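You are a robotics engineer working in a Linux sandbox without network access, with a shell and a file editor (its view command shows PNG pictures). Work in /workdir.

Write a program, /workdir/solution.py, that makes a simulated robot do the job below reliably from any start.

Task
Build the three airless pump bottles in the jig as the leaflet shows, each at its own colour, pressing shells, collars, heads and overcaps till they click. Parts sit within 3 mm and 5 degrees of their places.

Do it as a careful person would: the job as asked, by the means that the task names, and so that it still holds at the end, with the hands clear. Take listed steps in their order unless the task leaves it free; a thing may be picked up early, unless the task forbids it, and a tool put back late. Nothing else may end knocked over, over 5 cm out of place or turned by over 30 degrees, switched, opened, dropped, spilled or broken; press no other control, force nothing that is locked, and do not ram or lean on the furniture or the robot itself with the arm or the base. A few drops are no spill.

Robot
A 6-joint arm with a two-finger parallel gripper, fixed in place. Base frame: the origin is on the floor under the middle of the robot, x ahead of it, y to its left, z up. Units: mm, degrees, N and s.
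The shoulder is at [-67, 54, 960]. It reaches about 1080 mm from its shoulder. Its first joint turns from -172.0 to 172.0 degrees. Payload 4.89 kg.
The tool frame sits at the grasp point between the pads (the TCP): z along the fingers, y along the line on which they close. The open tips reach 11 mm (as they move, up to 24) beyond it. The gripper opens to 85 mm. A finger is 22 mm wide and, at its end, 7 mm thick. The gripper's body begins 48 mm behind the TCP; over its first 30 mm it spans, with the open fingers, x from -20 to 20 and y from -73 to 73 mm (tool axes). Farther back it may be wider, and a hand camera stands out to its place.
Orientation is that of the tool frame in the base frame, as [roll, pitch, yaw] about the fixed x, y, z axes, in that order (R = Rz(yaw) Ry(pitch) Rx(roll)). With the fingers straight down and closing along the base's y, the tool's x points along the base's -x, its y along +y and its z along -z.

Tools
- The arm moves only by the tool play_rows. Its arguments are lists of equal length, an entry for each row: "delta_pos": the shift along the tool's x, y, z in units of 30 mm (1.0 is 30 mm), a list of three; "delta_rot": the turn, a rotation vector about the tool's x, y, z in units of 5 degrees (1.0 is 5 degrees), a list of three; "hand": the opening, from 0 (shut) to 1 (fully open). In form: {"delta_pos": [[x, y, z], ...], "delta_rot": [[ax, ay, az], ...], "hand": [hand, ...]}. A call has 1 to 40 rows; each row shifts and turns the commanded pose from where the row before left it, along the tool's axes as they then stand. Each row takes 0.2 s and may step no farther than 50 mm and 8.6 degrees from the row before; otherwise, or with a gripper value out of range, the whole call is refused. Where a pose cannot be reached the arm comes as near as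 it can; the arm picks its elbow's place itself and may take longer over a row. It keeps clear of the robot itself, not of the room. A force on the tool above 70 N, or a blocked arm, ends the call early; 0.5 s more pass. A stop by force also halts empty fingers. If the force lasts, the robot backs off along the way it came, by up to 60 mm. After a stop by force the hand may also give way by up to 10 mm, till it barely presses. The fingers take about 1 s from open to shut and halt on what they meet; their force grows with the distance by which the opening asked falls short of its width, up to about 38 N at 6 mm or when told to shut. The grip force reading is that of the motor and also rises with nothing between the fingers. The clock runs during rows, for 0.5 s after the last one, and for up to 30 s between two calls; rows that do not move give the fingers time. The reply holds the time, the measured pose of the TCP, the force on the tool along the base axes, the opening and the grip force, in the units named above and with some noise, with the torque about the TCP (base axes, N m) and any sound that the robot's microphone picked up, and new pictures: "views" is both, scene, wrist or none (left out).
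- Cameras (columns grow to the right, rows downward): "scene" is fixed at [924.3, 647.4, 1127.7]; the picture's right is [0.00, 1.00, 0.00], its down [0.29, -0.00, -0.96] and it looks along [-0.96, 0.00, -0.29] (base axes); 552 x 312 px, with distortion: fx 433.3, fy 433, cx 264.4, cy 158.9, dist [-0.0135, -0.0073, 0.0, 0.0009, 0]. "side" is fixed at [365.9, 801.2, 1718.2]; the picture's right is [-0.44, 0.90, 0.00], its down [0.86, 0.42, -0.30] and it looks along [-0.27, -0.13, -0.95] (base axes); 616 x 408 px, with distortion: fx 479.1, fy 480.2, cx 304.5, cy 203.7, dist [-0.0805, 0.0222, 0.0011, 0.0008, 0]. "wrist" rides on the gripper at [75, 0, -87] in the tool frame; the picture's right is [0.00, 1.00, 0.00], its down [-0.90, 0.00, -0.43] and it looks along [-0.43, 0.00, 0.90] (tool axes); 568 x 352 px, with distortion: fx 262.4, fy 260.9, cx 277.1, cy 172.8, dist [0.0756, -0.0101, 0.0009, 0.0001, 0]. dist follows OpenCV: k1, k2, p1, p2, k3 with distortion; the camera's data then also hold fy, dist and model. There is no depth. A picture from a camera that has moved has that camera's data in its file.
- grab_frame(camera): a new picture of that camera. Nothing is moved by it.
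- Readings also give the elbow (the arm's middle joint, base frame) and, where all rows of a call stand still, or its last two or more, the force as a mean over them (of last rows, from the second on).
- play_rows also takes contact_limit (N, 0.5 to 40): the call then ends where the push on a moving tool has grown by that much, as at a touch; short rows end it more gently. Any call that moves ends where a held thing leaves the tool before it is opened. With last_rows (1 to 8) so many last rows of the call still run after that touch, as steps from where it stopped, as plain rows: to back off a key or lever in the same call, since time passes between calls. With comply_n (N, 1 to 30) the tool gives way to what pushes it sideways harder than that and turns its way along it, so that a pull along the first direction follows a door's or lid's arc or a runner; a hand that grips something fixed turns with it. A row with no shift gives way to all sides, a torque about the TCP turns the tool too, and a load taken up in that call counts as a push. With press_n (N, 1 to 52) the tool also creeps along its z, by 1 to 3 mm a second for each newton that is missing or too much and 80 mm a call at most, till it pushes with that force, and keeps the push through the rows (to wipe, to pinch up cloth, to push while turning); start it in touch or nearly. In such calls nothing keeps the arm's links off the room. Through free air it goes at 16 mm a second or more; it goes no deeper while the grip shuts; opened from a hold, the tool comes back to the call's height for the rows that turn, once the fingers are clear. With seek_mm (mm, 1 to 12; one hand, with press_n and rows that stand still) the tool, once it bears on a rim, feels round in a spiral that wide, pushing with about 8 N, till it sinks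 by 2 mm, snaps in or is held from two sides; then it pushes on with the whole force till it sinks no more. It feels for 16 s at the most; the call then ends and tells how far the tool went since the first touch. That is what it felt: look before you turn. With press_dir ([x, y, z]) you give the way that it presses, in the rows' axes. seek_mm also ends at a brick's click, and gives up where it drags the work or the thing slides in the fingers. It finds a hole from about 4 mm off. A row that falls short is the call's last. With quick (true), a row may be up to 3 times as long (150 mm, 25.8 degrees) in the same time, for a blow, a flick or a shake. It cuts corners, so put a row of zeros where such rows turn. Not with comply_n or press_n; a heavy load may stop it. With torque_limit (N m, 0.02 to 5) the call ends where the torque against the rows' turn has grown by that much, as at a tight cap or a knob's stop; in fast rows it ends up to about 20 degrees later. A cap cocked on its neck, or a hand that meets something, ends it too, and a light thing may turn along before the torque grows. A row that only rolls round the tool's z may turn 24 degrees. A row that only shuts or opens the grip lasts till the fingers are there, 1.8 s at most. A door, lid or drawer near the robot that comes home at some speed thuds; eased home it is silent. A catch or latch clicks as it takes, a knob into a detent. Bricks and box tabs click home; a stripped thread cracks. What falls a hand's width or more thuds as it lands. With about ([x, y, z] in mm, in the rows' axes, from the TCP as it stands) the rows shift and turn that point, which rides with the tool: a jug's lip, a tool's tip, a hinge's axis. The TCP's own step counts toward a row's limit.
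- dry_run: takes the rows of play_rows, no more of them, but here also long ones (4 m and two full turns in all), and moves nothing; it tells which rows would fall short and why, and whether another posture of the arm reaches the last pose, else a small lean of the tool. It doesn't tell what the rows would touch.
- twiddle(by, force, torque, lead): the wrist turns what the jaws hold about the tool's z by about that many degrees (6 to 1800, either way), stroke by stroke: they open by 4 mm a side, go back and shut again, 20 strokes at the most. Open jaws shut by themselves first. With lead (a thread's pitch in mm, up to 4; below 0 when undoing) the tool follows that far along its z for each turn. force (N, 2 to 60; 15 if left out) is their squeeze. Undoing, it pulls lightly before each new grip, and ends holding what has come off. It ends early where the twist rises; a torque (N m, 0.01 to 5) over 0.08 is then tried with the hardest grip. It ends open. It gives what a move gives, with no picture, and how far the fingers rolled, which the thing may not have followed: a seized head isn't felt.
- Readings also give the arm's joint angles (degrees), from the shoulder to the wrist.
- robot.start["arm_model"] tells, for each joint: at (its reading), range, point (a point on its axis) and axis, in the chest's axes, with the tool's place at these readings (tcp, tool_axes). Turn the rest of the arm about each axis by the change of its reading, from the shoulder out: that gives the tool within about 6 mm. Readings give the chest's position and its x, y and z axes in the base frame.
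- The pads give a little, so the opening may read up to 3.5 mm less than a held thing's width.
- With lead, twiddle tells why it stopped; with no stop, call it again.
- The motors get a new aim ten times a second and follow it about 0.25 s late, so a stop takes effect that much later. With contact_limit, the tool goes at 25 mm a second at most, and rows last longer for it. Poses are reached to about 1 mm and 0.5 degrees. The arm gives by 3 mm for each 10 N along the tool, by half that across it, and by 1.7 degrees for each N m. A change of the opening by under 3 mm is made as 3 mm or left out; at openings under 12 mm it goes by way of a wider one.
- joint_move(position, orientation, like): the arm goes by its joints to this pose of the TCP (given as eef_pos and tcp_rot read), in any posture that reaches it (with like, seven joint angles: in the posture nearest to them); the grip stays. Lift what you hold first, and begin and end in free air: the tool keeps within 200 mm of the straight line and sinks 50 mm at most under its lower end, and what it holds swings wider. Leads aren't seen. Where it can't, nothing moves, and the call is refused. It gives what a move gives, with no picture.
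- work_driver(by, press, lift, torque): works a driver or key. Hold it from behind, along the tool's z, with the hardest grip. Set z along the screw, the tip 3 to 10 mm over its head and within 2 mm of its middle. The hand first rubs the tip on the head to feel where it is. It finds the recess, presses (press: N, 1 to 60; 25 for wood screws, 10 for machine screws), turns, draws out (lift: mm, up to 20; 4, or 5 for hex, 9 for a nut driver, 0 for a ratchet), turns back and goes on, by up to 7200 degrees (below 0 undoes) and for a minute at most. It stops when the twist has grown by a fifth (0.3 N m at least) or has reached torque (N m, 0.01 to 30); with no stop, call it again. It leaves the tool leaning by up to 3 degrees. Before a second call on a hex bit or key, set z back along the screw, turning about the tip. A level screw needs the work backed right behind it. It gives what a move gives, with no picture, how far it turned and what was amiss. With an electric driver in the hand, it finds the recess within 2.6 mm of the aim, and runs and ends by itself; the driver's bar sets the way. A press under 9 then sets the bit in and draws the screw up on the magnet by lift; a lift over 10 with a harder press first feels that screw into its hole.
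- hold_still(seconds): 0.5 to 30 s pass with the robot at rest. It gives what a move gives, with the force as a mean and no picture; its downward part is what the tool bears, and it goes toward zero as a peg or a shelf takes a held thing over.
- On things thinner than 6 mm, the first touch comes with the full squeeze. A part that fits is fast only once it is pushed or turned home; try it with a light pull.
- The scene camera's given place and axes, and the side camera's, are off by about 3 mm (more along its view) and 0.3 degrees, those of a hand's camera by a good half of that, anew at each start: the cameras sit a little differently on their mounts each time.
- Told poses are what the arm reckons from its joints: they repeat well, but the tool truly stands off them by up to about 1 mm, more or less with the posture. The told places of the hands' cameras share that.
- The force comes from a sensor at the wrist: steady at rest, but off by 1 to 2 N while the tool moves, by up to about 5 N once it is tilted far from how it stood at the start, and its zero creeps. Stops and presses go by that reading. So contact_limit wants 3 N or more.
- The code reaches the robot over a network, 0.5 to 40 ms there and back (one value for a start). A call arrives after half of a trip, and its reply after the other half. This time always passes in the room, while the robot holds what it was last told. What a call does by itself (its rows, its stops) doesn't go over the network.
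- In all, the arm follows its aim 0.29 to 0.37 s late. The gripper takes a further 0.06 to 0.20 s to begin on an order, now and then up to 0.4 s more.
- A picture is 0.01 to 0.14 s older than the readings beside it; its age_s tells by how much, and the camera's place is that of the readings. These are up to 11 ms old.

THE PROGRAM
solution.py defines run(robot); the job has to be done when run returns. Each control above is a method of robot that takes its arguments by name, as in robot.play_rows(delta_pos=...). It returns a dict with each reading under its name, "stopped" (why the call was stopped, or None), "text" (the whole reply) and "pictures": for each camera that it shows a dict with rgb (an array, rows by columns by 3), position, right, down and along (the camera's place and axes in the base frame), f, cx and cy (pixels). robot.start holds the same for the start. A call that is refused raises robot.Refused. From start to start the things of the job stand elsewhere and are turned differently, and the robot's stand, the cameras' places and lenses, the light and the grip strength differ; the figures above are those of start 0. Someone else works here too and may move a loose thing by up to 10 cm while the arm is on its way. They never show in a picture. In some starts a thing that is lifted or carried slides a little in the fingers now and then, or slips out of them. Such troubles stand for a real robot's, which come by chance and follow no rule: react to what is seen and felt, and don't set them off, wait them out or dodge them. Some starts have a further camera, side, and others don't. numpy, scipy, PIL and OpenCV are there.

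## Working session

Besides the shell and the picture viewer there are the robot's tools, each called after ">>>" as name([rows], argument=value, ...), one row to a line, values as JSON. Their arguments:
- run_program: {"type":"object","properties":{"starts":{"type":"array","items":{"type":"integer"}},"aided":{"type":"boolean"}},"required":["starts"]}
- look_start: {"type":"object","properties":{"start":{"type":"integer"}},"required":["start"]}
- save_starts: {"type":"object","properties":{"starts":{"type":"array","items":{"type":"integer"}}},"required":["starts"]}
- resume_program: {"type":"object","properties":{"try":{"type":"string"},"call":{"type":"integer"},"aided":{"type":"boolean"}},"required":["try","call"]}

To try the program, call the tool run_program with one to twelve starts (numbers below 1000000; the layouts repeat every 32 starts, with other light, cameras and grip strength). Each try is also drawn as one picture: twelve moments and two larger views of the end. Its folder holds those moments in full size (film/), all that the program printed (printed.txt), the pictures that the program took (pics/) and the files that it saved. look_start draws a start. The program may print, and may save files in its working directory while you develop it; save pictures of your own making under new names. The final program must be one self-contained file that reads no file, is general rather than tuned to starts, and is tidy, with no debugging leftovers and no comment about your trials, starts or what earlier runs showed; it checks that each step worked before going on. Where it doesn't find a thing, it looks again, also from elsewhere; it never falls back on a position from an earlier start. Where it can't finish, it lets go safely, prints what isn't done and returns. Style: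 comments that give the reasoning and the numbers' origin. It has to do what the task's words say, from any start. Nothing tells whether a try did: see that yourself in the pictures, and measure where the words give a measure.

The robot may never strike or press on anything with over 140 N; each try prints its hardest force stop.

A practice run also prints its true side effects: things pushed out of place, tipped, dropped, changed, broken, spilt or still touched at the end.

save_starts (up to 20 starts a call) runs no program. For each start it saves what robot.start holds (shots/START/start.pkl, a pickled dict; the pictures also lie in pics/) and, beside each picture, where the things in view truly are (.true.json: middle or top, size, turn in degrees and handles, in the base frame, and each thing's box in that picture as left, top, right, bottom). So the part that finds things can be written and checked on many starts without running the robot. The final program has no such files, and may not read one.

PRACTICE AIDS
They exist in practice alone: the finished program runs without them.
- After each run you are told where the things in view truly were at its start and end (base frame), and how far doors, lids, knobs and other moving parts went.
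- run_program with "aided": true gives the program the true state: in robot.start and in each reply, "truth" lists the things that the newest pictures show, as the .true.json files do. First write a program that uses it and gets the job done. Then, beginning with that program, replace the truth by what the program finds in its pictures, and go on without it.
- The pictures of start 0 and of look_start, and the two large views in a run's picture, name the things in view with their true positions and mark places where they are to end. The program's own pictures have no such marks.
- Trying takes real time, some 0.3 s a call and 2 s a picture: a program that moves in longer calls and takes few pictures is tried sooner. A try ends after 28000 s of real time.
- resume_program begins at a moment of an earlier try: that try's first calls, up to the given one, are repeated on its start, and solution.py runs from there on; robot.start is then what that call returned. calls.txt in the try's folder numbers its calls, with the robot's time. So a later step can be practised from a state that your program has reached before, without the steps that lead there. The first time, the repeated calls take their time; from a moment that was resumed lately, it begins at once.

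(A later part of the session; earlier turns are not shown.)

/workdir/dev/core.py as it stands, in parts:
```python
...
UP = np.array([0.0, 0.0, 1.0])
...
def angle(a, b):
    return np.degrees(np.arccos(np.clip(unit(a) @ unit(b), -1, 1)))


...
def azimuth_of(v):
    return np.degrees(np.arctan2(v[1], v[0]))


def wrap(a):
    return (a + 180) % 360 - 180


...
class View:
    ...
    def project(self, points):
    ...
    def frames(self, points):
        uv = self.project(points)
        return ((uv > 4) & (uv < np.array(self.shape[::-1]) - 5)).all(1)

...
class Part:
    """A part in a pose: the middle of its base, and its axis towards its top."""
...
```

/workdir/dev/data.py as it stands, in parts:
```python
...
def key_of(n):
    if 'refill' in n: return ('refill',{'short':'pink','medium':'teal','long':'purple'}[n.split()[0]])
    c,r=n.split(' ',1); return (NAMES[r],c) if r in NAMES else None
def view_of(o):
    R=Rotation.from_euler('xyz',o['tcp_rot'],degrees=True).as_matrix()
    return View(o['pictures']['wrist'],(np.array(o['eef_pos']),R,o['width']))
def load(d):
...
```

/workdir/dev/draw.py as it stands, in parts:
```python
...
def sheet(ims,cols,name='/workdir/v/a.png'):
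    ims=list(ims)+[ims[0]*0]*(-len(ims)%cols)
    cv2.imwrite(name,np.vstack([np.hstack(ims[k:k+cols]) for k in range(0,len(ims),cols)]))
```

```bash
cd /workdir; cat src/d_arm.py; cat solution.py
```

```text
# --------------------------------------------------------------------------
# Room for the arm
# --------------------------------------------------------------------------

@functools.lru_cache(maxsize=None)
def hand_balls(opening):
    """The hand as balls (x, y, z, radius) in the tool frame; the fingers as points."""
    balls = []
    for (low, high), spacing in zip(finger_boxes(opening), (5, 8, 10, 12) * 2):
        points = grid(*[np.linspace(a, b, int(np.ceil(abs(b - a) / spacing)) + 1) for a, b in zip(low, high)])
        points = points[(np.isclose(points, low) | np.isclose(points, high)).any(1)]
        balls.append(np.c_[points, np.zeros(len(points))])
    body = [(0, 0, -88, 40), (0, 0, -115, 42), (0, 0, -145, 44), (0, 0, -175, 46), (0, 0, -205, 46)]
    camera = [(*CAMERA_AT, 24), (58, 0, -105, 18), (42, 0, -120, 20), (-46, 0, -101, 28)]
    return np.vstack(balls + [body, camera])


def clearance(poses, balls, solids, spare=0.0, slack=0.0):
    """The least distance of hand and arm from the solids in these poses, less spare, in
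    units of each solid's margin: 1 will do, and more than 3 is no better than 3."""
    points, radii = [], []
    for p, R in poses:
        q = joints_for(p, R, slack)
        if q is None:
            return -np.inf
        # The joints' housings lie within 68 mm of the arm's corners, the links within 55.
        corners = arm_at(q)[2]
        links = np.linspace(corners[:-1], corners[1:], 8)[1:-1].reshape(-1, 3)
        points += [balls[:, :3] @ R.T + p, corners, links]
        radii += [balls[:, 3], np.full(len(corners), 68.0), np.full(len(links), 55.0)]
    points, radii = np.vstack(points), np.concatenate(radii) + spare
    least = 3.0
    for solid in solids:
        reach = radii + 3 * solid.margin
        near = points[:, 2] - reach < solid.top
        near[near] = np.linalg.norm(points[near] - solid.middle, axis=1) < reach[near] + np.linalg.norm(solid.half)
        if near.any():
            least = min(least, (solid.distance(points[near]) - radii[near]).min() / solid.margin)
    return least


def straight(start, end, step):
    """Poses along a straight line, at most step mm and 8 degrees (a row's limit) apart."""
    (p0, R0), (p1, R1) = start, end
    spin = turn_between(R0, R1)
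    count = int(np.ceil(max(np.linalg.norm(p1 - p0) / step, np.linalg.norm(spin) / 8, 1e-6)))
    return [(p0 + (p1 - p0) * k / count, turn(spin * k / count) @ R0) for k in range(1, count + 1)]


def by_joints(q0, q1, step):
    """Poses along an even motion of the joints, which never winds the wrist up."""
    poses = [arm_at(q)[:2] for q in np.linspace(q0, q1, 9)]
    count = int(np.ceil(8 * max(max(np.linalg.norm(b[0] - a[0]) / step, np.linalg.norm(turn_between(a[1], b[1])) / 7.5)
                                for a, b in zip(poses, poses[1:]))))
    return [arm_at(q)[:2] for q in np.linspace(q0, q1, count + 1)[1:]]


def raised(pose, balls, level):
    """Joints that hold the hand's lowest point at that level, drawn in if it is out of reach."""
    p, R = pose
    p = p + UP * max(0.0, level - p[2] - (balls[:, :3] @ R[2] - balls[:, 3]).min())
    for pull in range(0, 300, 10):
        q = joints_for(p - pull * heading(azimuth_of(p - HUB)), R)
        if q is not None:
            return q
    return None


def route(start, end, balls, solids, level):
    """Rows of a clear way up, across at that level or higher, and down; or None."""
    first, last = joints_for(*start, slack=6.0), joints_for(*end)
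    if first is None or last is None:
        return None
    for height in level + np.arange(0, 330, 30):
        stops = [first, raised(start, balls, height), raised(end, balls, height), last]
        if any(q is None for q in stops):
            return None
        legs = list(zip(stops, stops[1:]))
        up, across, down = (by_joints(a, b, 15) for a, b in legs)
        # The way up may begin closer to something than its margin, but must not get worse.
        if (clearance(across or [arm_at(stops[1])[:2]], balls, solids, spare=10) >= 1
                and clearance(down + [end], balls, solids) >= 1
                and (not up or clearance(up, balls, solids, slack=6.0) >= min(1, clearance([start], balls, solids, slack=6.0)))):
            # The arm lags and cuts corners, so it rests for a row at each.
            rows = [by_joints(a, b, 42) for a, b in legs]
            return [pose for leg in rows if leg for pose in leg + leg[-1:]] + [end]
    return None


# --------------------------------------------------------------------------
# The arm
# --------------------------------------------------------------------------

class Arm:
    """Moves the tool to poses in the base frame; rows are steps from the pose last asked."""

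    def __init__(self, robot):
        self.robot, self.clicks = robot, 0
        self.read(robot.start)
        self.aim, self.opening = self.pose, FULL_OPENING

    def read(self, reply):
        self.reply = reply
        self.p = np.array(reply["eef_pos"], float)
        self.R = Rotation.from_euler("xyz", reply["tcp_rot"], degrees=True).as_matrix()
        self.pose, self.width = (self.p, self.R), reply["width"]
        self.force = np.array(reply["ft_force"], float)
        self.clicks += "snap" in reply["text"]

    def play(self, poses, **options):
        for first in range(0, len(poses), 40):
            shifts, turns = [], []
            for p, R in poses[first:first + 40]:
                before = self.aim[1]
                shifts.append(((p - self.aim[0]) @ before / 30).tolist())
                turns.append((turn_between(before, R) @ before / 5).tolist())
                self.aim = (p, R)
            hand = [float(self.opening / FULL_OPENING)] * len(shifts)
            self.read(self.robot.play_rows(delta_pos=shifts, delta_rot=turns, hand=hand, **options))
            if self.reply["stopped"]:
                self.aim = self.pose
                raise Trouble("stopped: %s" % self.reply["stopped"])

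    def line(self, p, R=None, step=30.0, rest=0, **options):
        end = (np.asarray(p, float), self.aim[1] if R is None else R)
        self.play(straight(self.aim, end, step) + [end] * rest, **options)

    def follow(self, rows):
        """A way through free air.  The arm keeps to about 1 mm, so a larger difference at
        its end is an error in the reckoning of the pose last asked."""
        self.play(rows)
        if np.linalg.norm(self.p - self.aim[0]) > 2.5 or np.linalg.norm(turn_between(self.R, self.aim[1])) > 1:
            self.aim = self.pose
            self.line(*rows[-1], rest=1)

    def settle(self, p, within=0.4):
        """The joints stick by up to 0.8 mm; asks for a little more till the TCP is there."""
        for _ in range(4):
            if np.linalg.norm(p - self.p) < within:
                break
            self.line(self.aim[0] + 0.8 * (p - self.p))

    def set_opening(self, opening):
        """The fingers need 0.6 s at the most to begin, and 1 s for their whole way."""
        rows = 2 + int(abs(opening - self.width) / FULL_OPENING * 5)
        self.opening = opening
        self.play([self.aim] * rows)

    def picture(self):
        """The picture may be 0.14 s old and the arm 0.37 s late: it rests first."""
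        self.play([self.aim], views="wrist")
        return View(self.reply["pictures"]["wrist"], (self.p, self.R, self.width))


def viewpoints(target, wish, distance, near):
    """Poses that show the target to the wrist camera from about the wished side, the best
    first; of equal ones, those near the given joint angles.  The target lies 8 degrees
    above the picture's middle, clear of the fingers."""
    found = []
    for azimuth, incline in grid(np.arange(0, 360, 15), np.arange(-20, 61, 10)):
        back = heading(azimuth) * np.sin(np.radians(incline)) + UP * np.cos(np.radians(incline))
        R = tool_down(azimuth, angle(CAMERA_ALONG, UP) - 8 - incline)
        p = target + distance * back - R @ CAMERA_AT
        q = joints_for(p, R)
        if q is not None:
            found.append((angle(back, wish) + 0.08 * np.abs(q - near).max(), (p, R)))
    return [pose for _, pose in sorted(found, key=lambda entry: entry[0])]
import sys,pickle,time
sys.path.insert(0,'/workdir/dev')
from core import *
np.set_printoptions(precision=1,suppress=True,linewidth=200)
def run(robot):
    arm=Arm(robot); log=[('start',robot.start)]
    balls=hand_balls(85)
    def go(pose,solids,level):
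        rows=route(arm.aim,pose,balls,solids,level)
        if rows is None: return False
        arm.follow(rows); return True
    def shot(tag):
        v=arm.picture(); log.append((tag,arm.reply)); return v
    scene=View(robot.start['pictures']['scene'])
    uv=np.argwhere(np.maximum(scene.colour['purple'],scene.colour['pink'])>.8)[:,::-1]; r=scene.rays(uv); r=r[r[:,2]<-.1]
    uv=np.argwhere(scene.colour['purple']>.8)[:,::-1]; r=scene.rays(uv); r=r[r[:,2]<-.1]
    P=np.median(scene.position+r*((HUB[2]-180-scene.position[2])/r[:,2:]),0)
    az=azimuth_of(P-HUB); jig=None
    for da,rad in ((0,690),(-15,690),(15,690),(-15,560),(15,560)):
        pose=(HUB+heading(az+da)*rad+UP*100,tool_down(az+da+180,-10))
        go(pose,[],1040); v=shot('find'); jig=spot_jig(v)
        if jig: break
    views=[v]
    jig,err,share=fit_jig(jig,views,np.zeros(6),False)
    solids=[Solid(jig.origin,jig.R,(-900,-400,-100),(900,600,80),5),Solid(jig.origin,jig.R,(-900,130,-100),(900,600,250),5)]
    def look(tag,local,side,incline,dist):
        wish=jig.R@(heading(side)*np.sin(np.radians(incline))+UP*np.cos(np.radians(incline)))
        for pose in viewpoints(jig.to_base(local),wish,dist,joints_for(*arm.aim,slack=6)):
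            if clearance([pose],balls,solids)>=1 and go(pose,solids,jig.origin[2]+100): return shot(tag)
    for side,inc,d in ((0,35,260),(-90,40,280),(180,35,260),(-90,0,230)):
        views.append(look('jig',(0,-10,0),side,inc,d))
        jig,err,share=fit_jig(jig,views,np.zeros(6),False)
    jig,err,share=fit_jig(jig,views,np.zeros(6),True)
    for x,y,side,inc,d in ((-290,-70,180,15,340),(-110,-70,180,20,340),(70,-70,180,25,340),(250,-70,180,30,340),(200,-140,-90,30,360),(-30,-140,-90,30,360),(-260,-140,-90,30,360),(-230,20,0,30,340)):
        views.append(look('mat',(x,y,-20),side,inc,d))
    jig,err,share=fit_jig(jig,views,err,True); print(jig.origin,len(views))
    pickle.dump(log,open('log.pkl','wb'))
```

```bash
cd /workdir; cat dev/data.py dev/draw.py dev/t_parts.py dev/par.sh dev/build.sh; ls runs/008_start0 runs/008_start0/film runs/008_start0/pics | head -80; cat runs/008_start0/calls.txt | head -30
```

```text
import pickle,glob,numpy as np,os,sys
from core import *
np.set_printoptions(precision=1,suppress=True,linewidth=200)
NAMES={'bottle foot':'foot','outer shell':'shell','pump collar':'collar','pump head':'head','overcap':'overcap'}
def key_of(n):
    if 'refill' in n: return ('refill',{'short':'pink','medium':'teal','long':'purple'}[n.split()[0]])
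    c,r=n.split(' ',1); return (NAMES[r],c) if r in NAMES else None
def view_of(o):
    R=Rotation.from_euler('xyz',o['tcp_rot'],degrees=True).as_matrix()
    return View(o['pictures']['wrist'],(np.array(o['eef_pos']),R,o['width']))
def load(d):
    log=pickle.load(open(d+'/log.pkl','rb')); T={}
    for _,o in log:
        for t in o.get('truth',[]):
            k=key_of(t['name'])
            T[k or t['name']]=t
    views=[view_of(o) for _,o in log[1:]]
    c=d+'/jig.pkl'
    if os.path.exists(c): o,y,err=pickle.load(open(c,'rb')); jig=Jig(o,y)
    else:
        jig=locate_jig(views[:6]); j0=jig; jig,err,sh=fit_jig(jig,views); z=jig.origin[2]; e0=err; jig,err,sh=fit_jig(jig,views,768.); print(j0.origin,z,e0,err,round(sh,3)); pickle.dump((jig.origin,jig.yaw,err),open(c,'wb'))
    for v in views: v.correct(err)
    return log,views,jig,err,T
DIRS=sorted(glob.glob('/workdir/runs/013_*'))
from core import *
def crop(view,rgb,parts,others=(),size=None,out=300,bright=1.0):
    c=view.project(parts[0].middle); d=np.linalg.norm(parts[0].middle-view.position)
    size=size or max(parts[0].shape.length+22,58)*view.f[0]/d*1.1; s=out/size
    M=np.array([[s,0,out/2-c[0]*s],[0,s,out/2-c[1]*s]])
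    im=cv2.warpAffine(np.ascontiguousarray(rgb[...,::-1]),M,(out,out),flags=cv2.INTER_CUBIC)
    im=(255*(im/255.)**(0.65)).astype(np.uint8)
    for p in parts:
        P,Tn=p.edges(view,list(others))
        if len(P)<3: continue
        uv,n,off,w=view.find_edges(P,Tn,1.5)
        for u,ok in zip(view.project(P)@M[:,:2].T+M[:,2],w*np.exp(-(off/.8)**2)): cv2.circle(im,(int(u[0]*16),int(u[1]*16)),14,(0,255,255) if ok>.4 else (0,0,255),-1,cv2.LINE_AA,4)
    cv2.putText(im,'%s %.2f'%(parts[0],parts[0].match),(3,12),0,.42,(255,255,255),1)
    return im
def sheet(ims,cols,name='/workdir/v/a.png'):
    ims=list(ims)+[ims[0]*0]*(-len(ims)%cols)
    cv2.imwrite(name,np.vstack([np.hstack(ims[k:k+cols]) for k in range(0,len(ims),cols)]))
from data import *
import time
def cmp(p,t):
    c=p.at(p.shape.length/2); return c-t['centre'], angle(p.axis,UP)-t['tilt']
if __name__=='__main__':
  for d in DIRS[int(sys.argv[1])::int(sys.argv[2])]:
    log,views,jig,err,T=load(d); t=time.time(); room=Room(jig); room.measure(views)
    for c in COLOURS: room.search(views,c,STEPS)
    for k in list(room.loose): room.loose[k]=room.refine(room.loose[k],views)
    t1=time.time()-t; out=[]; E=[];M=[]
    for k in SHAPES:
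        if k not in room.loose: out.append('MISSING %s %s'%k); continue
        q=room.loose[k]; M.append(q.match)
        if k in T:
            e,a=cmp(q,T[k]); E.append(np.linalg.norm(e))
            if np.linalg.norm(e)>2.5 or abs(a)>4 or q.match<.45: out.append('%s %s %.0f m %.2f'%(q,e,a,q.match))
        elif q.axis[2]<.99: out.append('%s axis %s'%(q,q.axis))
    print(d[-7:],'%.0fs'%t1,'med err %.1f'%np.median(E),'match',np.round(np.percentile(M,[0,50]),2).tolist(),*['\n    '+o for o in out],flush=True)
    pickle.dump(room,open(d+'/room2.pkl','wb'))
export OMP_NUM_THREADS=1 OPENBLAS_NUM_THREADS=1; cd /workdir/dev
python3 $1 0 2 > /tmp/a.txt 2>&1 &  python3 $1 1 2 > /tmp/b.txt 2>&1; wait; cat /tmp/a.txt /tmp/b.txt
#!/bin/bash
cd /workdir; cat src/[a-y]_*.py > dev/core.py
runs/008_start0:
calls.txt
film
film.png
pics
printed.txt
solution.py

runs/008_start0/film:
00_0s.png
01_6s.png
02_6s.png
03_12s.png
04_18s.png
05_18s.png
06_24s.png
07_24s.png
08_29s.png
09_35s.png
10_35s.png
11_35s.png

runs/008_start0/pics:
000_scene.json
000_scene.png
000_side.json
000_side.png
000_wrist.json
000_wrist.png
001_wrist.json
001_wrist.png
009_wrist.json
009_wrist.png
015_wrist.json
015_wrist.png
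028_wrist.json
028_wrist.png
033_wrist.json
033_wrist.png
1 0.0 s grab_frame
2 1.8 s play_rows
3 6.0 s play_rows
4 7.8 s play_rows
5 9.4 s play_rows
6 11.8 s play_rows
7 11.8 s grab_frame
8 13.1 s play_rows
9 14.8 s play_rows
10 16.7 s play_rows
11 18.4 s play_rows
12 18.4 s grab_frame
13 19.3 s play_rows
14 20.2 s play_rows
15 21.1 s play_rows
16 22.0 s play_rows
17 22.9 s play_rows
18 23.8 s play_rows
19 24.7 s play_rows
20 25.6 s play_rows
21 26.5 s play_rows
22 27.4 s play_rows
23 28.3 s play_rows
24 28.3 s grab_frame
25 29.4 s play_rows
26 31.5 s play_rows
27 33.4 s play_rows
28 33.4 s grab_frame
29 34.5 s play_rows
```

View /workdir/start0/pics/000_wrist.png

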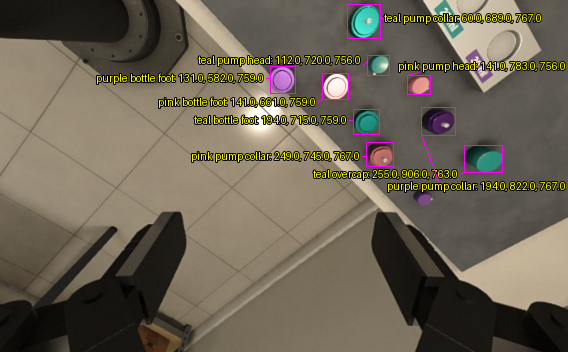

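View /workdir/start0/pics/000_side.png

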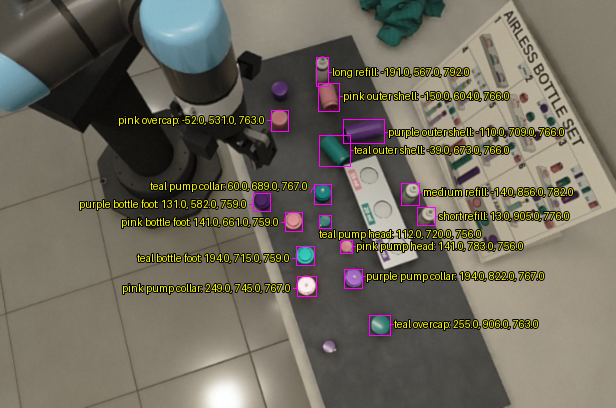

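```bash
cd /workdir; cat dev/lib0.py; for r in 008 009 010; do echo ==== $r; cat runs/${r}_start0/solution.py; cat runs/${r}_start0/printed.txt | cut -c1-200 | head -70; done
```

```text
import numpy as np, pickle, os
from scipy.spatial.transform import Rotation as Rot
np.set_printoptions(precision=2,suppress=True,linewidth=200)
UP=np.array([0,0,1.])
def unit(v): v=np.asarray(v,float); return v/np.linalg.norm(v)
def rv(v): return Rot.from_rotvec(v).as_matrix()
def tool(az,tilt=0.):
    """camera side (tool x) towards azimuth az; tilt>0 lifts the camera side (fingers point towards az)"""
    a,t=np.radians([az,tilt]); h=np.array([np.cos(a),np.sin(a),0])
    z=-UP*np.cos(t)+h*np.sin(t); x=h*np.cos(t)+UP*np.sin(t)
    return np.column_stack([x,np.cross(z,x),z])
def ik(p,R):
    z=R[:,2]; W=np.asarray(p,float)-242*z-[60,0,960]
    r=np.hypot(W[0],W[1])
    if r<140: return None
    q1=np.arctan2(W[1],W[0])-np.arcsin(134/r)
    u=np.array([np.cos(q1),np.sin(q1),0]); n=np.array([-u[1],u[0],0])
    d=unit(-np.cross(n,z)); q6=np.arccos(np.clip(z@n,-1,1))
    b=np.arctan2(d@u,d[2]); P=W-100*d; px,pz=P@u,P[2]
    c=(px*px+pz*pz-425**2-392**2)/(2*425*392)
    if abs(c)>1: return None
    q4=np.arccos(c); q2=np.arctan2(px,pz)-np.arctan2(392*np.sin(q4),425+392*c)
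    q5=q2+q4+np.pi/2-b
    q7=np.arctan2(R[:,0]@np.cross(z,-d),R[:,0]@-d)
    return np.degrees([q1,q2,0,q4,q5,q6,q7])
class Arm:
    def __init__(s,robot):
        s.r=robot; s.hand=1.; s.take(robot.start); s.p,s.R=s.mp.copy(),s.mR.copy(); s.n=0
        s.hand=1. if robot.start['width']>84 else 0.
    def take(s,o):
        s.o=o
        if 'eef_pos' in o:
            s.mp=np.array(o['eef_pos'],float); s.mR=Rot.from_euler('xyz',o['tcp_rot'],degrees=True).as_matrix()
        return o
    def rows(s,poses,hand=None,**kw):
        if hand is not None: s.hand=hand
        dp,dr=[],[]; p,R=s.p,s.R
        for q,Q in poses:
            dp.append((R.T@(q-p)/30).tolist()); dr.append((Rot.from_matrix(R.T@Q).as_rotvec(degrees=True)/5).tolist()); p,R=q,Q
        o=s.r.play_rows(delta_pos=dp,delta_rot=dr,hand=[s.hand]*len(dp),**kw)
        s.take(o); s.p,s.R=np.array(p),R
        if o['stopped']: s.p,s.R=s.mp.copy(),s.mR.copy()
        return o
    def line(s,p,R=None,step=40,rest=1,**kw):
        p=np.array(p,float); R=s.R if R is None else R
        w=Rot.from_matrix(R@s.R.T).as_rotvec()
        n=int(max(1,np.ceil(np.linalg.norm(p-s.p)/step),np.ceil(np.degrees(np.linalg.norm(w))/8)))
        ps=[(s.p+(p-s.p)*k/n,rv(w*k/n)@s.R) for k in range(1,n+1)]+[(p,R)]*rest
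        while len(ps)>40:
            s.rows(ps[:40]); ps=ps[40:]
        return s.rows(ps,**kw)
    def say(s,tag=''):
        o=s.o
        print(tag,'t',o['time'],'p',s.mp,'err',s.mp-s.p,'rerr',Rot.from_matrix(s.mR@s.R.T).as_rotvec(degrees=True),'F',o['ft_force'],'T',o['ft_torque'],'w',o['width'],o['grasp_force'],o['stopped'])
CAM=np.array([75,0,-87.])
def look_pose(target,az,tilt,dist):
    R=tool(az,tilt); along=R@unit([-0.4285,0,0.9036])
    return np.array(target)-along*dist-R@CAM,R
def truth(robot,*names):
    o=robot.grab_frame(camera='wrist')
    for t in o['truth']:
        if any(n in t['name'] for n in names): print('    TRUE',t['name'],t['centre'],'tilt',t['tilt'],'yaw',t['yaw'],t['foot_top_z'])
    return {t['name']:np.array(t['centre'],float) for t in o['truth']}
def extra(o):
    std=('time','eef_pos','tcp_rot','ft_','width','grasp_force','joint','elbow','chest')
    return ' | '.join(l for l in o['text'].split('\n') if not l.startswith(std))
def say(s,tag=''):
    o=s.o; print(tag,'t',o['time'],'p',s.mp,'err',s.mp-s.p,'F',o['ft_force'],'T',o['ft_torque'],'w',o['width'],o['grasp_force'],extra(o)[:170])
Arm.say=say
==== 008
import sys,os
sys.path.insert(0,'/workdir/dev')
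from lib0 import *
def run(robot):
    a=Arm(robot); J=np.array([37.4,817.4,0])
    def move(name,grip,bottom,R=tool(-47),R2=None,z_end=None,off=(0,0,0),F=0,open_=60):
        R2=R if R2 is None else R2
        T=truth(robot,name); c=T[name]; p=np.array([c[0],c[1],748+grip])+off
        a.line([a.p[0],a.p[1],960]); a.line([p[0],p[1],960],R,hand=open_/85); a.line(p+[0,0,50]); a.line(p,step=15); a.say(name+' at')
        a.line(p,hand=0.,rest=4); a.say('gripped'); truth(robot,name)
        a.line(p+[0,0,30],step=15); a.line([p[0],p[1],960]); a.line([J[0],J[1],960],R2); 
        a.line([J[0],J[1],bottom[0]+6]); a.say('over'); truth(robot,name)
        z=a.p[2]
        while z>bottom[1]:
            z-=1.5; a.line([J[0],J[1],z],rest=0); a.say('  down')
            if a.o['ft_force'][2]>F or a.o['stopped']: break
        truth(robot,'teal','medium')
        a.line(a.mp+[0,0,0]); a.line(a.p,hand=open_/85,rest=3); a.say('open'); a.line([J[0],J[1],960]); truth(robot,'teal','medium')
    move('teal bottle foot',27,(768+27,768+27-15),F=12)
    N=np.array([np.cos(np.radians(64.5)),np.sin(np.radians(64.5)),0])
    # grip 8 mm above the axis, 15 mm towards the neck from the middle -> 47 above its base
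    R=tool(244.5,45); R2=tool(-47,-45); print(ik((-39,673,774),R),ik((37,817,820),R2))
    J0=J.copy(); h=np.array([np.cos(np.radians(-47)),np.sin(np.radians(-47)),0]); J=J0-h*0
    move('teal outer shell',18+9,(784+47,784+47-28),R=R,R2=R2,off=N*15,F=48) if 0 else None
    a.line([a.p[0],a.p[1],960])
    TRUE teal bottle foot [194.0, 715.0, 759.0] tilt 0 yaw 45.0 [748.0, 770.0]
teal bottle foot at t 9.4 p [195.  714.6 774.9] err [ 1.  -0.4 -0.1] F [-0.9, 0.1, -0.2] T [-0.01, -0.13, 0.01] w 60.4 0.0 
gripped t 11.8 p [195.  714.6 775. ] err [ 1.  -0.4  0. ] F [-0.8, 0.1, 0.4] T [0.0, -0.14, 0.01] w 36.0 37.3 mean force: [-0.71, 0.14, 0.33]
    TRUE teal bottle foot [195.0, 715.0, 759.0] tilt 0 yaw 45.0 [748.0, 770.0]
over t 18.4 p [ 38.5 817.2 800.3] err [ 1.1 -0.2 -0.7] F [-0.7, -0.2, -0.1] T [0.03, -0.12, 0.02] w 36.0 37.9 
    TRUE teal bottle foot [38.0, 818.0, 784.0] tilt 0 yaw 45.0 [773.0, 795.0]
  down t 19.3 p [ 38.4 817.3 798.6] err [ 1.  -0.1 -0.9] F [-0.9, -0.5, 0.0] T [0.07, -0.13, 0.02] w 36.0 37.6 
  down t 20.2 p [ 38.3 817.4 797. ] err [ 0.9  0.  -1. ] F [-0.6, -0.3, 0.2] T [0.04, -0.07, 0.0] w 36.0 37.3 
  down t 21.1 p [ 38.4 817.2 795.7] err [ 1.  -0.2 -0.8] F [-0.3, 0.1, 0.2] T [-0.01, -0.03, 0.02] w 36.0 38.2 
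  down t 22.0 p [ 38.4 817.  794.2] err [ 1.  -0.4 -0.8] F [-0.3, 0.0, -0.2] T [0.0, -0.04, 0.01] w 36.0 38.0 
  down t 22.9 p [ 38.2 817.1 793.8] err [ 0.8 -0.3  0.3] F [-0.9, -0.3, 1.6] T [0.02, -0.03, 0.02] w 36.0 37.9 
  down t 23.8 p [ 38.  817.3 791.4] err [ 0.6 -0.1 -0.6] F [-0.9, 0.8, -0.4] T [-0.03, -0.05, 0.02] w 36.0 38.0 
  down t 24.7 p [ 38.  817.2 791.4] err [ 0.6 -0.2  0.9] F [-0.6, -0.6, 3.8] T [-0.06, 0.0, 0.04] w 36.0 37.7 
  down t 25.6 p [ 38.  817.2 791.3] err [ 0.6 -0.2  2.3] F [-0.3, -1.1, 5.8] T [-0.1, 0.08, 0.03] w 36.0 38.2 
  down t 26.5 p [ 38.1 817.3 791.3] err [ 0.7 -0.1  3.8] F [-1.0, -2.7, 8.5] T [-0.18, 0.17, 0.11] w 36.0 37.8 
  down t 27.4 p [ 38.1 817.5 791.3] err [0.7 0.1 5.3] F [-1.0, -0.8, 10.4] T [-0.25, -0.02, 0.05] w 36.0 37.4 
  down t 28.3 p [ 38.1 817.7 791.3] err [0.7 0.3 6.8] F [-2.8, -3.5, 14.4] T [-0.41, 0.11, 0.13] w 36.0 37.9 
    TRUE teal bottle foot [38.0, 818.0, 775.0] tilt 0 yaw 45.0 [764.0, 786.0]
    TRUE medium refill [-14.0, 856.0, 782.0] tilt 0 yaw -10.0 [748.0, 816.0]
    TRUE teal outer shell [-39.0, 673.0, 766.0] tilt 90 yaw 151.0 [748.0, 784.0]
    TRUE teal pump collar [60.0, 689.0, 767.0] tilt 0 yaw -9.0 [748.0, 786.0]
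    TRUE teal pump head [112.0, 720.0, 756.0] tilt 0 yaw 71.0 [748.0, 764.0]
    TRUE teal overcap [255.0, 906.0, 763.0] tilt 0 yaw 172.0 [748.0, 779.0]
open t 31.5 p [ 39.4 817.6 790.4] err [ 1.3 -0.1 -0.9] F [-0.4, 0.2, 0.1] T [-0.02, -0.07, 0.01] w 60.4 0.1 mean force: [-0.77, 0.16, 0.44]
    TRUE teal bottle foot [38.0, 818.0, 771.0] tilt 0 yaw 47.0 [760.0, 782.0]
    TRUE medium refill [-14.0, 856.0, 782.0] tilt 0 yaw -10.0 [748.0, 816.0]
    TRUE teal outer shell [-39.0, 673.0, 766.0] tilt 90 yaw 152.0 [748.0, 784.0]
    TRUE teal pump collar [60.0, 689.0, 767.0] tilt 0 yaw -9.0 [748.0, 786.0]
    TRUE teal pump head [112.0, 720.0, 756.0] tilt 0 yaw 71.0 [748.0, 764.0]
    TRUE teal overcap [255.0, 906.0, 763.0] tilt 0 yaw 172.0 [748.0, 779.0]
[82.44 62.87  0.   48.02 67.32 77.42 12.89] [ 71.22  49.99   0.    86.62 161.92  51.46 -52.8 ]
==== 009
import sys,os
sys.path.insert(0,'/workdir/dev')
from lib0 import *
def run(robot):
    a=Arm(robot); a.hand=60/85; J0=np.array([37.8,817.6,0])
    def settle(p,R):
        for k in range(4):
            e=p-a.mp
            if np.hypot(*e[:2])<.4: break
            a.line(a.p+e*[.8,.8,0],rest=0)
    def move(name,grip,z0,z1,R=tool(-47),R2=None,off=(0,0,0),F=0,open_=60,J=J0,watch=None):
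        R2=R if R2 is None else R2
        T=truth(robot,name); c=T[name]; p=np.array([c[0],c[1],748+grip])+off
        a.line([a.p[0],a.p[1],960]); a.line([p[0],p[1],960],R,hand=open_/85); a.line(p+[0,0,50]); a.line(p,step=15); settle(p,R); a.say(name+' at')
        a.line(a.p,hand=0.,rest=4,views='wrist'); a.say('gripped'); truth(robot,name)
        a.line(p+[0,0,30],step=15); a.line([p[0],p[1],960]); a.line([J[0],J[1],960],R2); 
        a.line([J[0],J[1],z0]); settle(np.array([J[0],J[1],z0]),R2); a.say('over'); truth(robot,name)
        z=a.p[2]
        while z>z1:
            z-=2.5; a.line([a.p[0],a.p[1],z],rest=0); o=a.o; print('     z %.1f'%z,a.mp,o['ft_force'],extra(o)[:100])
            if a.o['ft_force'][2]>F or a.o['stopped']: break
        truth(robot,name)
        a.line(a.p*[1,1,0]+a.mp*[0,0,1]); a.line(a.p,hand=open_/85,rest=3); a.say('open'); a.line([J[0],J[1],960],views='both'); truth(robot,name,'teal bottle')
    N=np.array([np.cos(np.radians(64.5)),np.sin(np.radians(64.5)),0])
    R=tool(244.5,45); R2=tool(-47,-45)
    h=np.array([np.cos(np.radians(-47)),np.sin(np.radians(-47)),0])
    move('teal outer shell',18+9,784+47,776+47-20,R=R,R2=R2,off=N*15,F=48,J=J0+h*9,open_=55)
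    move('medium refill',62,842+62,782+62-4,F=8,open_=45)
    TRUE teal outer shell [-39.0, 673.0, 766.0] tilt 90 yaw 152.0 [748.0, 784.0]
teal outer shell at t 44.0 p [-32.7 686.8 776.5] err [0.47 1.32 1.5 ] F [2.6, 3.7, 4.3] T [-0.23, 0.3, -0.04] w 55.4 1.0 
gripped t 46.3 p [-33.2 685.  774.9] err [-0.03 -0.48 -0.1 ] F [-0.7, 0.7, -2.4] T [-0.3, 0.07, 0.12] w 35.6 36.8 mean force: [-0.19, 1.29, -1.21]
    TRUE teal outer shell [-40.0, 673.0, 767.0] tilt 90 yaw 155.0 [748.0, 787.0]
over t 56.7 p [ 44.2 811.1 830.6] err [ 0.44 -0.19 -0.4 ] F [-0.5, -1.2, 2.4] T [-0.13, -0.23, -0.05] w 35.6 36.8 
    TRUE teal outer shell [39.0, 817.0, 817.0] tilt 1 yaw -52.0 [784.0, 849.0]
     z 828.5 [ 43.9 811.2 828.7] [-0.5, -1.1, 2.1] 
     z 826.0 [ 43.6 811.4 826.9] [-1.7, -0.2, 5.3] 
     z 823.5 [ 43.5 811.5 825.8] [-2.8, 0.9, 8.7] 
     z 821.0 [ 43.6 811.1 823.3] [-3.5, 0.8, 7.6] 
     z 818.5 [ 43.6 811.3 823.1] [-2.6, -0.8, 12.1] 
     z 816.0 [ 43.7 811.4 822.9] [-2.3, -0.1, 16.5] 
     z 813.5 [ 43.8 811.4 822.4] [-2.8, -0.6, 19.7] 
     z 811.0 [ 43.8 811.1 821.7] [-3.7, -0.6, 26.0] heard: snap
     z 808.5 [ 43.9 811.4 821.7] [-3.5, -3.0, 30.5] 
     z 806.0 [ 44.  811.3 821.6] [-3.7, -1.9, 34.0] 
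     z 803.5 [ 43.9 811.5 821.2] [-4.1, -1.3, 39.1] 
     z 801.0 [ 43.8 811.3 812.5] [-2.5, -0.4, 27.1] 
    TRUE teal outer shell [38.0, 818.0, 808.0] tilt 0 yaw -55.0 [776.0, 840.0]
open t 71.6 p [ 43.7 811.2 813.2] err [-0.06 -0.09  0.7 ] F [-0.3, -1.2, 2.9] T [-0.14, -0.24, -0.06] w 55.1 0.0 mean force: [-0.32, -0.99, 3.03]
    TRUE teal bottle foot [38.0, 818.0, 771.0] tilt 0 yaw 45.0 [760.0, 782.0]
    TRUE teal outer shell [38.0, 818.0, 808.0] tilt 0 yaw -55.0 [776.0, 840.0]
    TRUE medium refill [-14.0, 856.0, 782.0] tilt 0 yaw -10.0 [748.0, 816.0]
medium refill at t 83.4 p [-14.5 855.8 809.4] err [ 0.3  -0.52 -0.6 ] F [-0.6, -0.4, 0.2] T [0.05, -0.08, 0.0] w 45.2 0.0 
gripped t 85.5 p [-14.6 855.8 809.5] err [ 0.2  -0.52 -0.5 ] F [-0.6, -0.5, 0.2] T [0.05, -0.07, 0.0] w 26.7 38.0 mean force: [-0.64, -0.33, 0.18]
    TRUE medium refill [-14.0, 856.0, 782.0] tilt 0 yaw -10.0 [748.0, 816.0]
over t 93.8 p [ 37.7 817.8 903.2] err [ 0.06 -0.2  -0.8 ] F [-0.3, 0.3, 0.1] T [-0.03, -0.05, 0.01] w 26.7 38.0 
    TRUE medium refill [38.0, 818.0, 876.0] tilt 0 yaw -10.0 [842.0, 910.0]
     z 901.5 [ 37.5 818.  901.2] [-0.7, 0.0, 0.6] 
     z 899.0 [ 37.5 817.9 898.9] [-0.5, -0.1, 1.4] 
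     z 896.5 [ 37.6 818.1 898.7] [-0.1, -0.4, 5.9] 
     z 894.0 [ 37.9 818.1 897.4] [-0.3, -0.3, 7.0] 
     z 891.5 [ 37.7 817.9 894.3] [-0.4, -0.4, 6.6] 
     z 889.0 [ 37.8 818.3 893.8] [-0.5, -0.2, 10.4] 
    TRUE medium refill [38.0, 818.0, 866.0] tilt 0 yaw -9.0 [832.0, 900.0]
open t 102.3 p [ 37.9 817.8 892.9] err [ 0.26 -0.2  -0.9 ] F [-0.3, 0.0, 0.3] T [0.0, -0.05, 0.02] w 45.2 0.0 mean force: [-0.43, 0.16, 0.64]
    TRUE teal bottle foot [38.0, 818.0, 771.0] tilt 0 yaw 45.0 [760.0, 782.0]
    TRUE medium refill [38.0, 818.0, 866.0] tilt 0 yaw -9.0 [832.0, 901.0]
==== 010
import sys,os
sys.path.insert(0,'/workdir/dev')
from lib0 import *
def run(robot):
    a=Arm(robot); a.hand=45/85; J0=np.array([37.8,817.6,0])
    def settle(p,R):
        for k in range(4):
            e=p-a.mp
            if np.hypot(*e[:2])<.4: break
            a.line(a.p+e*[.8,.8,0],rest=0)
    def move(name,grip,z0,z1,R=tool(-47),R2=None,off=(0,0,0),F=0,open_=60,J=J0,watch=None):
        R2=R if R2 is None else R2
        T=truth(robot,name); c=T[name]; p=np.array([c[0],c[1],748+grip])+off
        a.line([a.p[0],a.p[1],960]); a.line([p[0],p[1],960],R,hand=open_/85); a.line(p+[0,0,50]); a.line(p,step=15); settle(p,R); a.say(name+' at')
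        a.line(a.p,hand=0.,rest=4,views='wrist'); a.say('gripped'); truth(robot,name)
        a.line(p+[0,0,30],step=15); a.line([p[0],p[1],960]); a.line([J[0],J[1],960],R2); 
        a.line([J[0],J[1],z0]); settle(np.array([J[0],J[1],z0]),R2); a.say('over'); truth(robot,name)
        z=a.p[2]
        while z>z1:
            z-=2.5; a.line([a.p[0],a.p[1],z],rest=0); o=a.o; print('     z %.1f'%z,a.mp,o['ft_force'],extra(o)[:100])
            if a.o['ft_force'][2]>F or a.o['stopped']: break
        truth(robot,name)
        a.line(a.p*[1,1,0]+a.mp*[0,0,1]); a.line(a.p,hand=open_/85,rest=3); a.say('open'); a.line([J[0],J[1],960],views='both'); truth(robot,name,'teal bottle')
    R=tool(-47)
    a.line([J0[0],J0[1],935],R,hand=0.,rest=4)
    z=926
    while z>860:
        z-=4; a.line([J0[0],J0[1],z],rest=0); o=a.o; print('     z %.1f'%z,a.mp,o['ft_force'],extra(o)[:100])
        if o['ft_force'][2]>25: break
    a.line([J0[0],J0[1],935],hand=1.,views='wrist'); truth(robot,'medium')
    move('teal pump collar',27,852+27,832+27-22,F=37,open_=55)
    move('teal pump head',26,872+26,860+26-22,F=37,open_=45)
     z 922.0 [ 38.1 818.7 924.5] [-0.5, 0.1, 3.7] 
     z 918.0 [ 37.8 818.6 924.2] [-0.4, 0.6, 10.8] 
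     z 914.0 [ 38.  819.  919.9] [0.0, -0.1, 10.9] 
     z 910.0 [ 38.  818.7 915.9] [0.0, 0.3, 11.2] 
     z 906.0 [ 37.5 818.5 912. ] [0.3, -0.1, 10.8] 
     z 902.0 [ 37.7 818.8 908. ] [-0.1, 0.3, 10.7] 
     z 898.0 [ 37.8 819.2 904. ] [-0.4, -0.1, 10.3] 
     z 894.0 [ 38.  818.7 899.6] [-0.3, 0.3, 10.9] 
     z 890.0 [ 38.1 818.8 895.7] [-0.5, -0.2, 11.0] 
     z 886.0 [ 37.5 818.6 891.7] [-0.1, -0.2, 10.9] 
     z 882.0 [ 37.7 818.6 888.3] [-0.6, 0.2, 11.2] 
     z 878.0 [ 37.7 818.6 884.6] [-0.1, 0.0, 11.2] 
     z 874.0 [ 38.  818.9 880. ] [-0.4, 0.2, 11.2] 
     z 870.0 [ 38.1 818.5 876.2] [-0.5, 0.0, 11.1] 
     z 866.0 [ 38.2 819.3 873.4] [-0.3, -0.6, 13.5] 
     z 862.0 [ 37.8 819.4 873.2] [0.3, -1.0, 19.9] 
     z 858.0 [ 38.  820.1 873.2] [-0.3, -1.7, 26.9] 
    TRUE medium refill [38.0, 818.0, 816.0] tilt 0 yaw -10.0 [782.0, 850.0]
    TRUE teal pump collar [60.0, 689.0, 767.0] tilt 0 yaw -9.0 [748.0, 786.0]
teal pump collar at t 128.4 p [ 60.  689.2 775. ] err [0.  0.2 0. ] F [0.0, 0.1, 0.4] T [-0.03, 0.01, 0.02] w 54.8 0.0 
gripped t 130.7 p [ 60.  689.2 775.1] err [0.  0.2 0.1] F [0.0, 0.2, 0.5] T [-0.03, 0.0, 0.01] w 36.0 36.5 mean force: [0.02, 0.21, 0.43]
    TRUE teal pump collar [60.0, 690.0, 767.0] tilt 0 yaw -9.0 [748.0, 786.0]
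over t 140.5 p [ 37.3 817.1 878.7] err [-0.5   0.22 -0.3 ] F [-0.3, 0.1, -0.4] T [-0.03, -0.03, 0.03] w 36.0 36.4 
    TRUE teal pump collar [37.0, 817.0, 871.0] tilt 0 yaw -9.0 [852.0, 890.0]
     z 876.5 [ 37.2 816.9 876.5] [0.1, 0.4, -0.4] 
     z 874.0 [ 37.5 817.2 874.1] [-0.5, 0.3, -0.3] 
     z 871.5 [ 37.5 817.2 871.6] [-0.5, 0.4, -0.8] 
     z 869.0 [ 37.5 817.3 868.9] [-0.3, 0.4, -0.3] 
     z 866.5 [ 37.2 817.1 866.5] [-0.6, 0.0, 0.3] 
     z 864.0 [ 37.4 817.2 863.2] [-0.4, 0.2, -0.2] 
     z 861.5 [ 37.4 817.4 861.6] [-0.8, 0.1, 0.3] 
     z 859.0 [ 37.5 817.4 860. ] [-0.6, -0.1, 3.0] 
     z 856.5 [ 37.6 817.6 859.9] [-0.5, 0.1, 6.0] 
     z 854.0 [ 37.8 818.1 859.9] [-0.6, -0.9, 11.2] 
     z 851.5 [ 37.9 818.1 859.7] [-0.6, -0.6, 14.8] 
     z 849.0 [ 37.6 818.2 858.8] [-0.5, -1.3, 17.0] heard: snap
     z 846.5 [ 37.6 818.5 858.7] [-0.5, -1.6, 22.3] 
     z 844.0 [ 37.7 819.  857.6] [-1.0, -1.8, 24.3] 
     z 841.5 [ 37.4 818.9 855.6] [-1.1, -2.9, 25.8] 
     z 839.0 [ 37.5 818.7 854.1] [-0.9, -2.6, 27.4] 
     z 836.5 [ 37.4 819.1 853.9] [-0.9, -3.6, 30.9] 
    TRUE teal pump collar [37.0, 819.0, 851.0] tilt 0 yaw -6.0 [831.0, 870.0]
open t 159.0 p [ 37.2 817.2 853.4] err [-0.6   0.32 -0.5 ] F [0.0, -0.4, 0.5] T [0.06, 0.01, 0.02] w 55.4 0.0 mean force: [-0.14, -0.2, 0.6]
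    TRUE teal bottle foot [38.0, 818.0, 771.0] tilt 0 yaw 47.0 [760.0, 782.0]
    TRUE teal pump collar [38.0, 818.0, 851.0] tilt 0 yaw -6.0 [832.0, 870.0]
    TRUE teal pump head [112.0, 720.0, 756.0] tilt 0 yaw 71.0 [748.0, 764.0]
teal pump head at t 168.6 p [111.9 719.7 774.3] err [-0.58  0.74  0.3 ] F [-0.2, 0.3, 1.0] T [-0.04, -0.04, 0.03] w 44.9 0.0 
gripped t 170.9 p [112.8 719.7 774.7] err [0.32 0.74 0.7 ] F [-0.6, 0.2, 0.7] T [-0.04, -0.1, 0.02] w 24.1 37.8 mean force: [-0.61, 0.12, 0.75]
    TRUE teal pump head [113.0, 721.0, 756.0] tilt 0 yaw 71.0 [748.0, 764.0]
over t 179.8 p [ 37.6 817.9 897.9] err [-0.52  0.7  -0.1 ] F [-0.2, -0.2, -0.3] T [0.04, -0.04, 0.01] w 24.1 38.2 
    TRUE teal pump head [37.0, 818.0, 879.0] tilt 0 yaw 71.0 [871.0, 887.0]
     z 895.5 [ 37.9 817.7 895.6] [-0.1, -0.3, 0.2] 
     z 893.0 [ 37.9 817.8 893.2] [-0.4, -0.1, 0.2] 
     z 890.5 [ 37.9 817.8 891.7] [-0.3, -0.3, 1.9] 
     z 888.0 [ 38.  818.  891.5] [-0.3, -0.2, 5.6] 
     z 885.5 [ 38.3 818.4 891.3] [-0.2, -0.7, 10.9] 
     z 883.0 [ 38.4 818.3 891.2] [-0.2, -0.9, 14.1] 
     z 880.5 [ 38.5 818.4 891.1] [-0.3, -0.8, 17.6] 
     z 878.0 [ 38.2 818.8 890.1] [-0.2, -1.4, 22.0] heard: snap
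     z 875.5 [ 38.  819.  889.2] [-0.3, -1.5, 24.0] 
     z 873.0 [ 38.1 819.4 887.4] [-0.4, -1.5, 26.4] 
     z 870.5 [ 37.8 819.3 885.8] [-0.5, -1.9, 28.1] 
     z 868.0 [ 37.7 819.5 885.7] [0.0, -2.2, 30.6] 
     z 865.5 [ 37.6 818.8 883.8] [-0.4, -1.6, 32.8] 
     z 863.0 [ 37.6 819.1 883.8] [-0.2, -2.7, 36.0] 
    TRUE teal pump head [37.0, 820.0, 871.0] tilt 1 yaw 64.0 [863.0, 879.0]
open t 195.5 p [ 37.3 817.3 884.3] err [-0.82  0.1   0.5 ] F [-0.2, 0.2, 0.3] T [-0.03, -0.01, 0.02] w 44.9 0.1 mean force: [-0.07, 0.31, 0.62]
    TRUE teal bottle foot [38.0, 818.0, 771.0] tilt 0 yaw 45.0 [760.0, 782.0]
    TRUE teal pump head [38.0, 818.0, 872.0] tilt 0 yaw 64.0 [864.0, 880.0]
```

```bash
cd /workdir; python3 - <<'E'
import pickle,sys
sys.path.insert(0,'dev')
log=pickle.load(open('runs/013_start33/log.pkl','rb'))
o=log[3][1]
print(o.keys()); print(o['text']); print(log[0][1]['text'][:1500]); print(log[0][1].keys())
print(o['truth'][:2]); print({k:(v if k!='rgb' else v.shape) for k,v in o['pictures']['wrist'].items()})
s=pickle.load(open('runs/006_start0/shots.pkl','rb')); print(type(s),len(s))
E
ls v pics
```

```text
dict_keys(['stopped', 'text', 'time', 'eef_pos', 'tcp_rot', 'ft_force', 'mean force', 'ft_torque', 'width', 'grasp_force', 'joint angles', 'elbow', "joints allow a turn about the tool's z of", 'chest position', 'chest axes', 'truth', 'pictures'])
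time: 11.1
eef_pos: [564.9, -484.1, 924.1]
tcp_rot: [180.0, 12.5, -135.2]
ft_force: [-0.5, 0.3, 0.2]
mean force: [-0.37, 0.3, 0.27]
ft_torque: [-0.05, -0.06, 0.0]
width: 85.1
grasp_force: 0.0
joint angles: [-59.1, 32.3, 0.0, 80.8, 110.0, 77.9, -104.2]
elbow: [182.0, -190.8, 1319.1]
joints allow a turn about the tool's z of: [280.0, -70.0]
chest position: [-0.2, -0.3, 959.9]
chest axes: [[1.0, 0.0, 0.0], [0.0, 1.0, 0.0], [0.0, 0.0, 1.0]]
time: 0.0
eef_pos: [433.2, -184.3, 1086.4]
tcp_rot: [-179.9, 0.0, -180.0]
ft_force: [0.0, 0.0, 0.0]
ft_torque: [0.0, 0.0, 0.0]
width: 85.1
grasp_force: 0.0
joint angles: [-45.0, -13.0, 0.0, 109.7, 96.7, 90.1, -45.1]
elbow: [-3.0, 73.0, 1374.0]
chest position: [-0.2, -0.3, 959.9]
chest axes: [[1.0, -0.0002, 0.0], [0.0002, 1.0, 0.0], [0.0, 0.0, 1.0]]
dict_keys(['stopped', 'text', 'time', 'eef_pos', 'tcp_rot', 'ft_force', 'ft_torque', 'width', 'grasp_force', 'joint angles', 'elbow', 'chest position', 'chest axes', 'truth', 'pictures', 'arm_model'])
[{'name': 'pink bottle foot', 'centre': [522.0, -297.0, 759.0], 'size': [36.0, 36.0, 22.0], 'yaw': -141.0, 'tilt': 0, 'foot_top_z': [748.0, 770.0]}, {'name': 'short refill', 'centre': [474.0, -552.0, 776.0], 'size': [27.0, 27.0, 56.0], 'yaw': -12.0, 'tilt': 0, 'foot_top_z': [748.0, 804.0]}]
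{'position': array([ 499.5, -549.3,  993.6]), 'right': array([-0.705 ,  0.7092, -0.0017]), 'down': array([0.5579, 0.5562, 0.6159]), 'along': array([ 0.4377,  0.4333, -0.7879]), 'f': 262.4, 'cx': 277.1, 'cy': 172.8, 'fy': 260.9, 'dist': array([ 0.0756, -0.0101,  0.0009,  0.0001,  0.    ]), 'model': 'radial', 'age_s': 0.031, 'rgb': (352, 568, 3)}
<class 'list'> 22
pics:

v:
a.png
b.png
scene.png
side.png
wrist.png
```

```bash
cd /workdir/dev; cat > /tmp/h.py <<'E'
import sys; sys.path.insert(0,'/workdir/dev')
from data import *
from draw import *
s=pickle.load(open('/workdir/runs/006_start0/shots.pkl','rb'))
for x in s: print(type(x), x[0] if isinstance(x,tuple) else list(x)[:3])
E
python3 /tmp/h.py; cat /workdir/runs/006_start0/solution.py
```

```text
<class 'tuple'> foot
<class 'tuple'> foot
<class 'tuple'> foot
<class 'tuple'> foot
<class 'tuple'> collar
<class 'tuple'> collar
<class 'tuple'> collar
<class 'tuple'> head
<class 'tuple'> head
<class 'tuple'> cap
<class 'tuple'> cap
<class 'tuple'> refill
<class 'tuple'> refill
<class 'tuple'> shell
<class 'tuple'> shell
<class 'tuple'> shell
<class 'tuple'> shell
<class 'tuple'> jig
<class 'tuple'> jig
<class 'tuple'> jig
<class 'tuple'> jig
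<class 'tuple'> jig
import sys,os
sys.path.insert(0,'/workdir/dev')
from lib0 import *
def run(robot):
    a=Arm(robot); T={t['name']:np.array(t['centre']) for t in robot.start['truth']}
    shots=[]
    def see(name,tg,views):
        for az,tilt,d in views:
            p,R=look_pose(tg,az,tilt,d); 
            if ik(p,R) is None: print('no',name); continue
            a.line([a.p[0],a.p[1],max(a.p[2],880)],rest=0); a.line([p[0],p[1],max(p[2],880)],R,rest=0)
            o=a.line(p,R,rest=2,views='wrist'); a.say(name)
            shots.append((name,o))
    see('foot',T['purple bottle foot'],[(-47,0,140),(-47,-40,160)])
    see('foot',T['pink bottle foot'],[(-47,25,150),(-47,-40,160)])
    see('collar',T['pink pump collar'],[(-47,0,150),(-47,-40,160),(-47,25,160)])
    see('head',T['pink pump head'],[(-47,0,160),(-47,25,160)])
    see('cap',T['pink overcap'],[(-47,0,150),(-47,-40,160)])
    see('refill',T['long refill'],[(-47,0,190),(-90,-45,170)])
    see('shell',T['teal outer shell'],[(-47,25,160),(-47,0,160),(40,0,160)])
    see('shell',T['pink outer shell'],[(10,-20,170)])
    see('jig',(36,818,764),[(-47,0,200),(-47,25,220),(-140,0,200),(40,0,200),(110,0,200),(170,0,200)])
    pickle.dump(shots,open('shots.pkl','wb'))
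```

```bash
cd /workdir/dev; cat > /tmp/h.py <<'E'
import sys; sys.path.insert(0,'/workdir/dev')
from data import *
from draw import *
s=pickle.load(open('/workdir/runs/006_start0/shots.pkl','rb'))
ims=[]
for name,o in s:
    v=view_of(o)
    for t in o['truth']:
        k=key_of(t['name'])
        if k and k[0]=='head' and np.linalg.norm(t['centre']-v.position)<215 and v.frames(np.array([t['centre']]))[0]:
            p=Part(*k,np.array(t['centre'])-[0,0,8],UP)
            c=v.project(p.middle); d=np.linalg.norm(p.middle-v.position); out=260; sc=out/(50*v.f[0]/d)
            M=np.array([[sc,0,out/2-c[0]*sc],[0,sc,out/2-c[1]*sc]])
            im=cv2.warpAffine(np.ascontiguousarray(o['pictures']['wrist']['rgb'][...,::-1]),M,(out,out),flags=cv2.INTER_CUBIC)
            rel=wrap(t['yaw']-90-azimuth_of(v.position-p.middle))
            cv2.putText(im,'%s d%.0f rel %.0f inc %.0f'%(k[1],d,rel,angle(v.position-p.middle,UP)),(3,12),0,.42,(255,255,255),1)
            ims.append(im)
print(len(ims)); sheet(ims[:20],5)
E
python3 /tmp/h.py
```

```text
9
```

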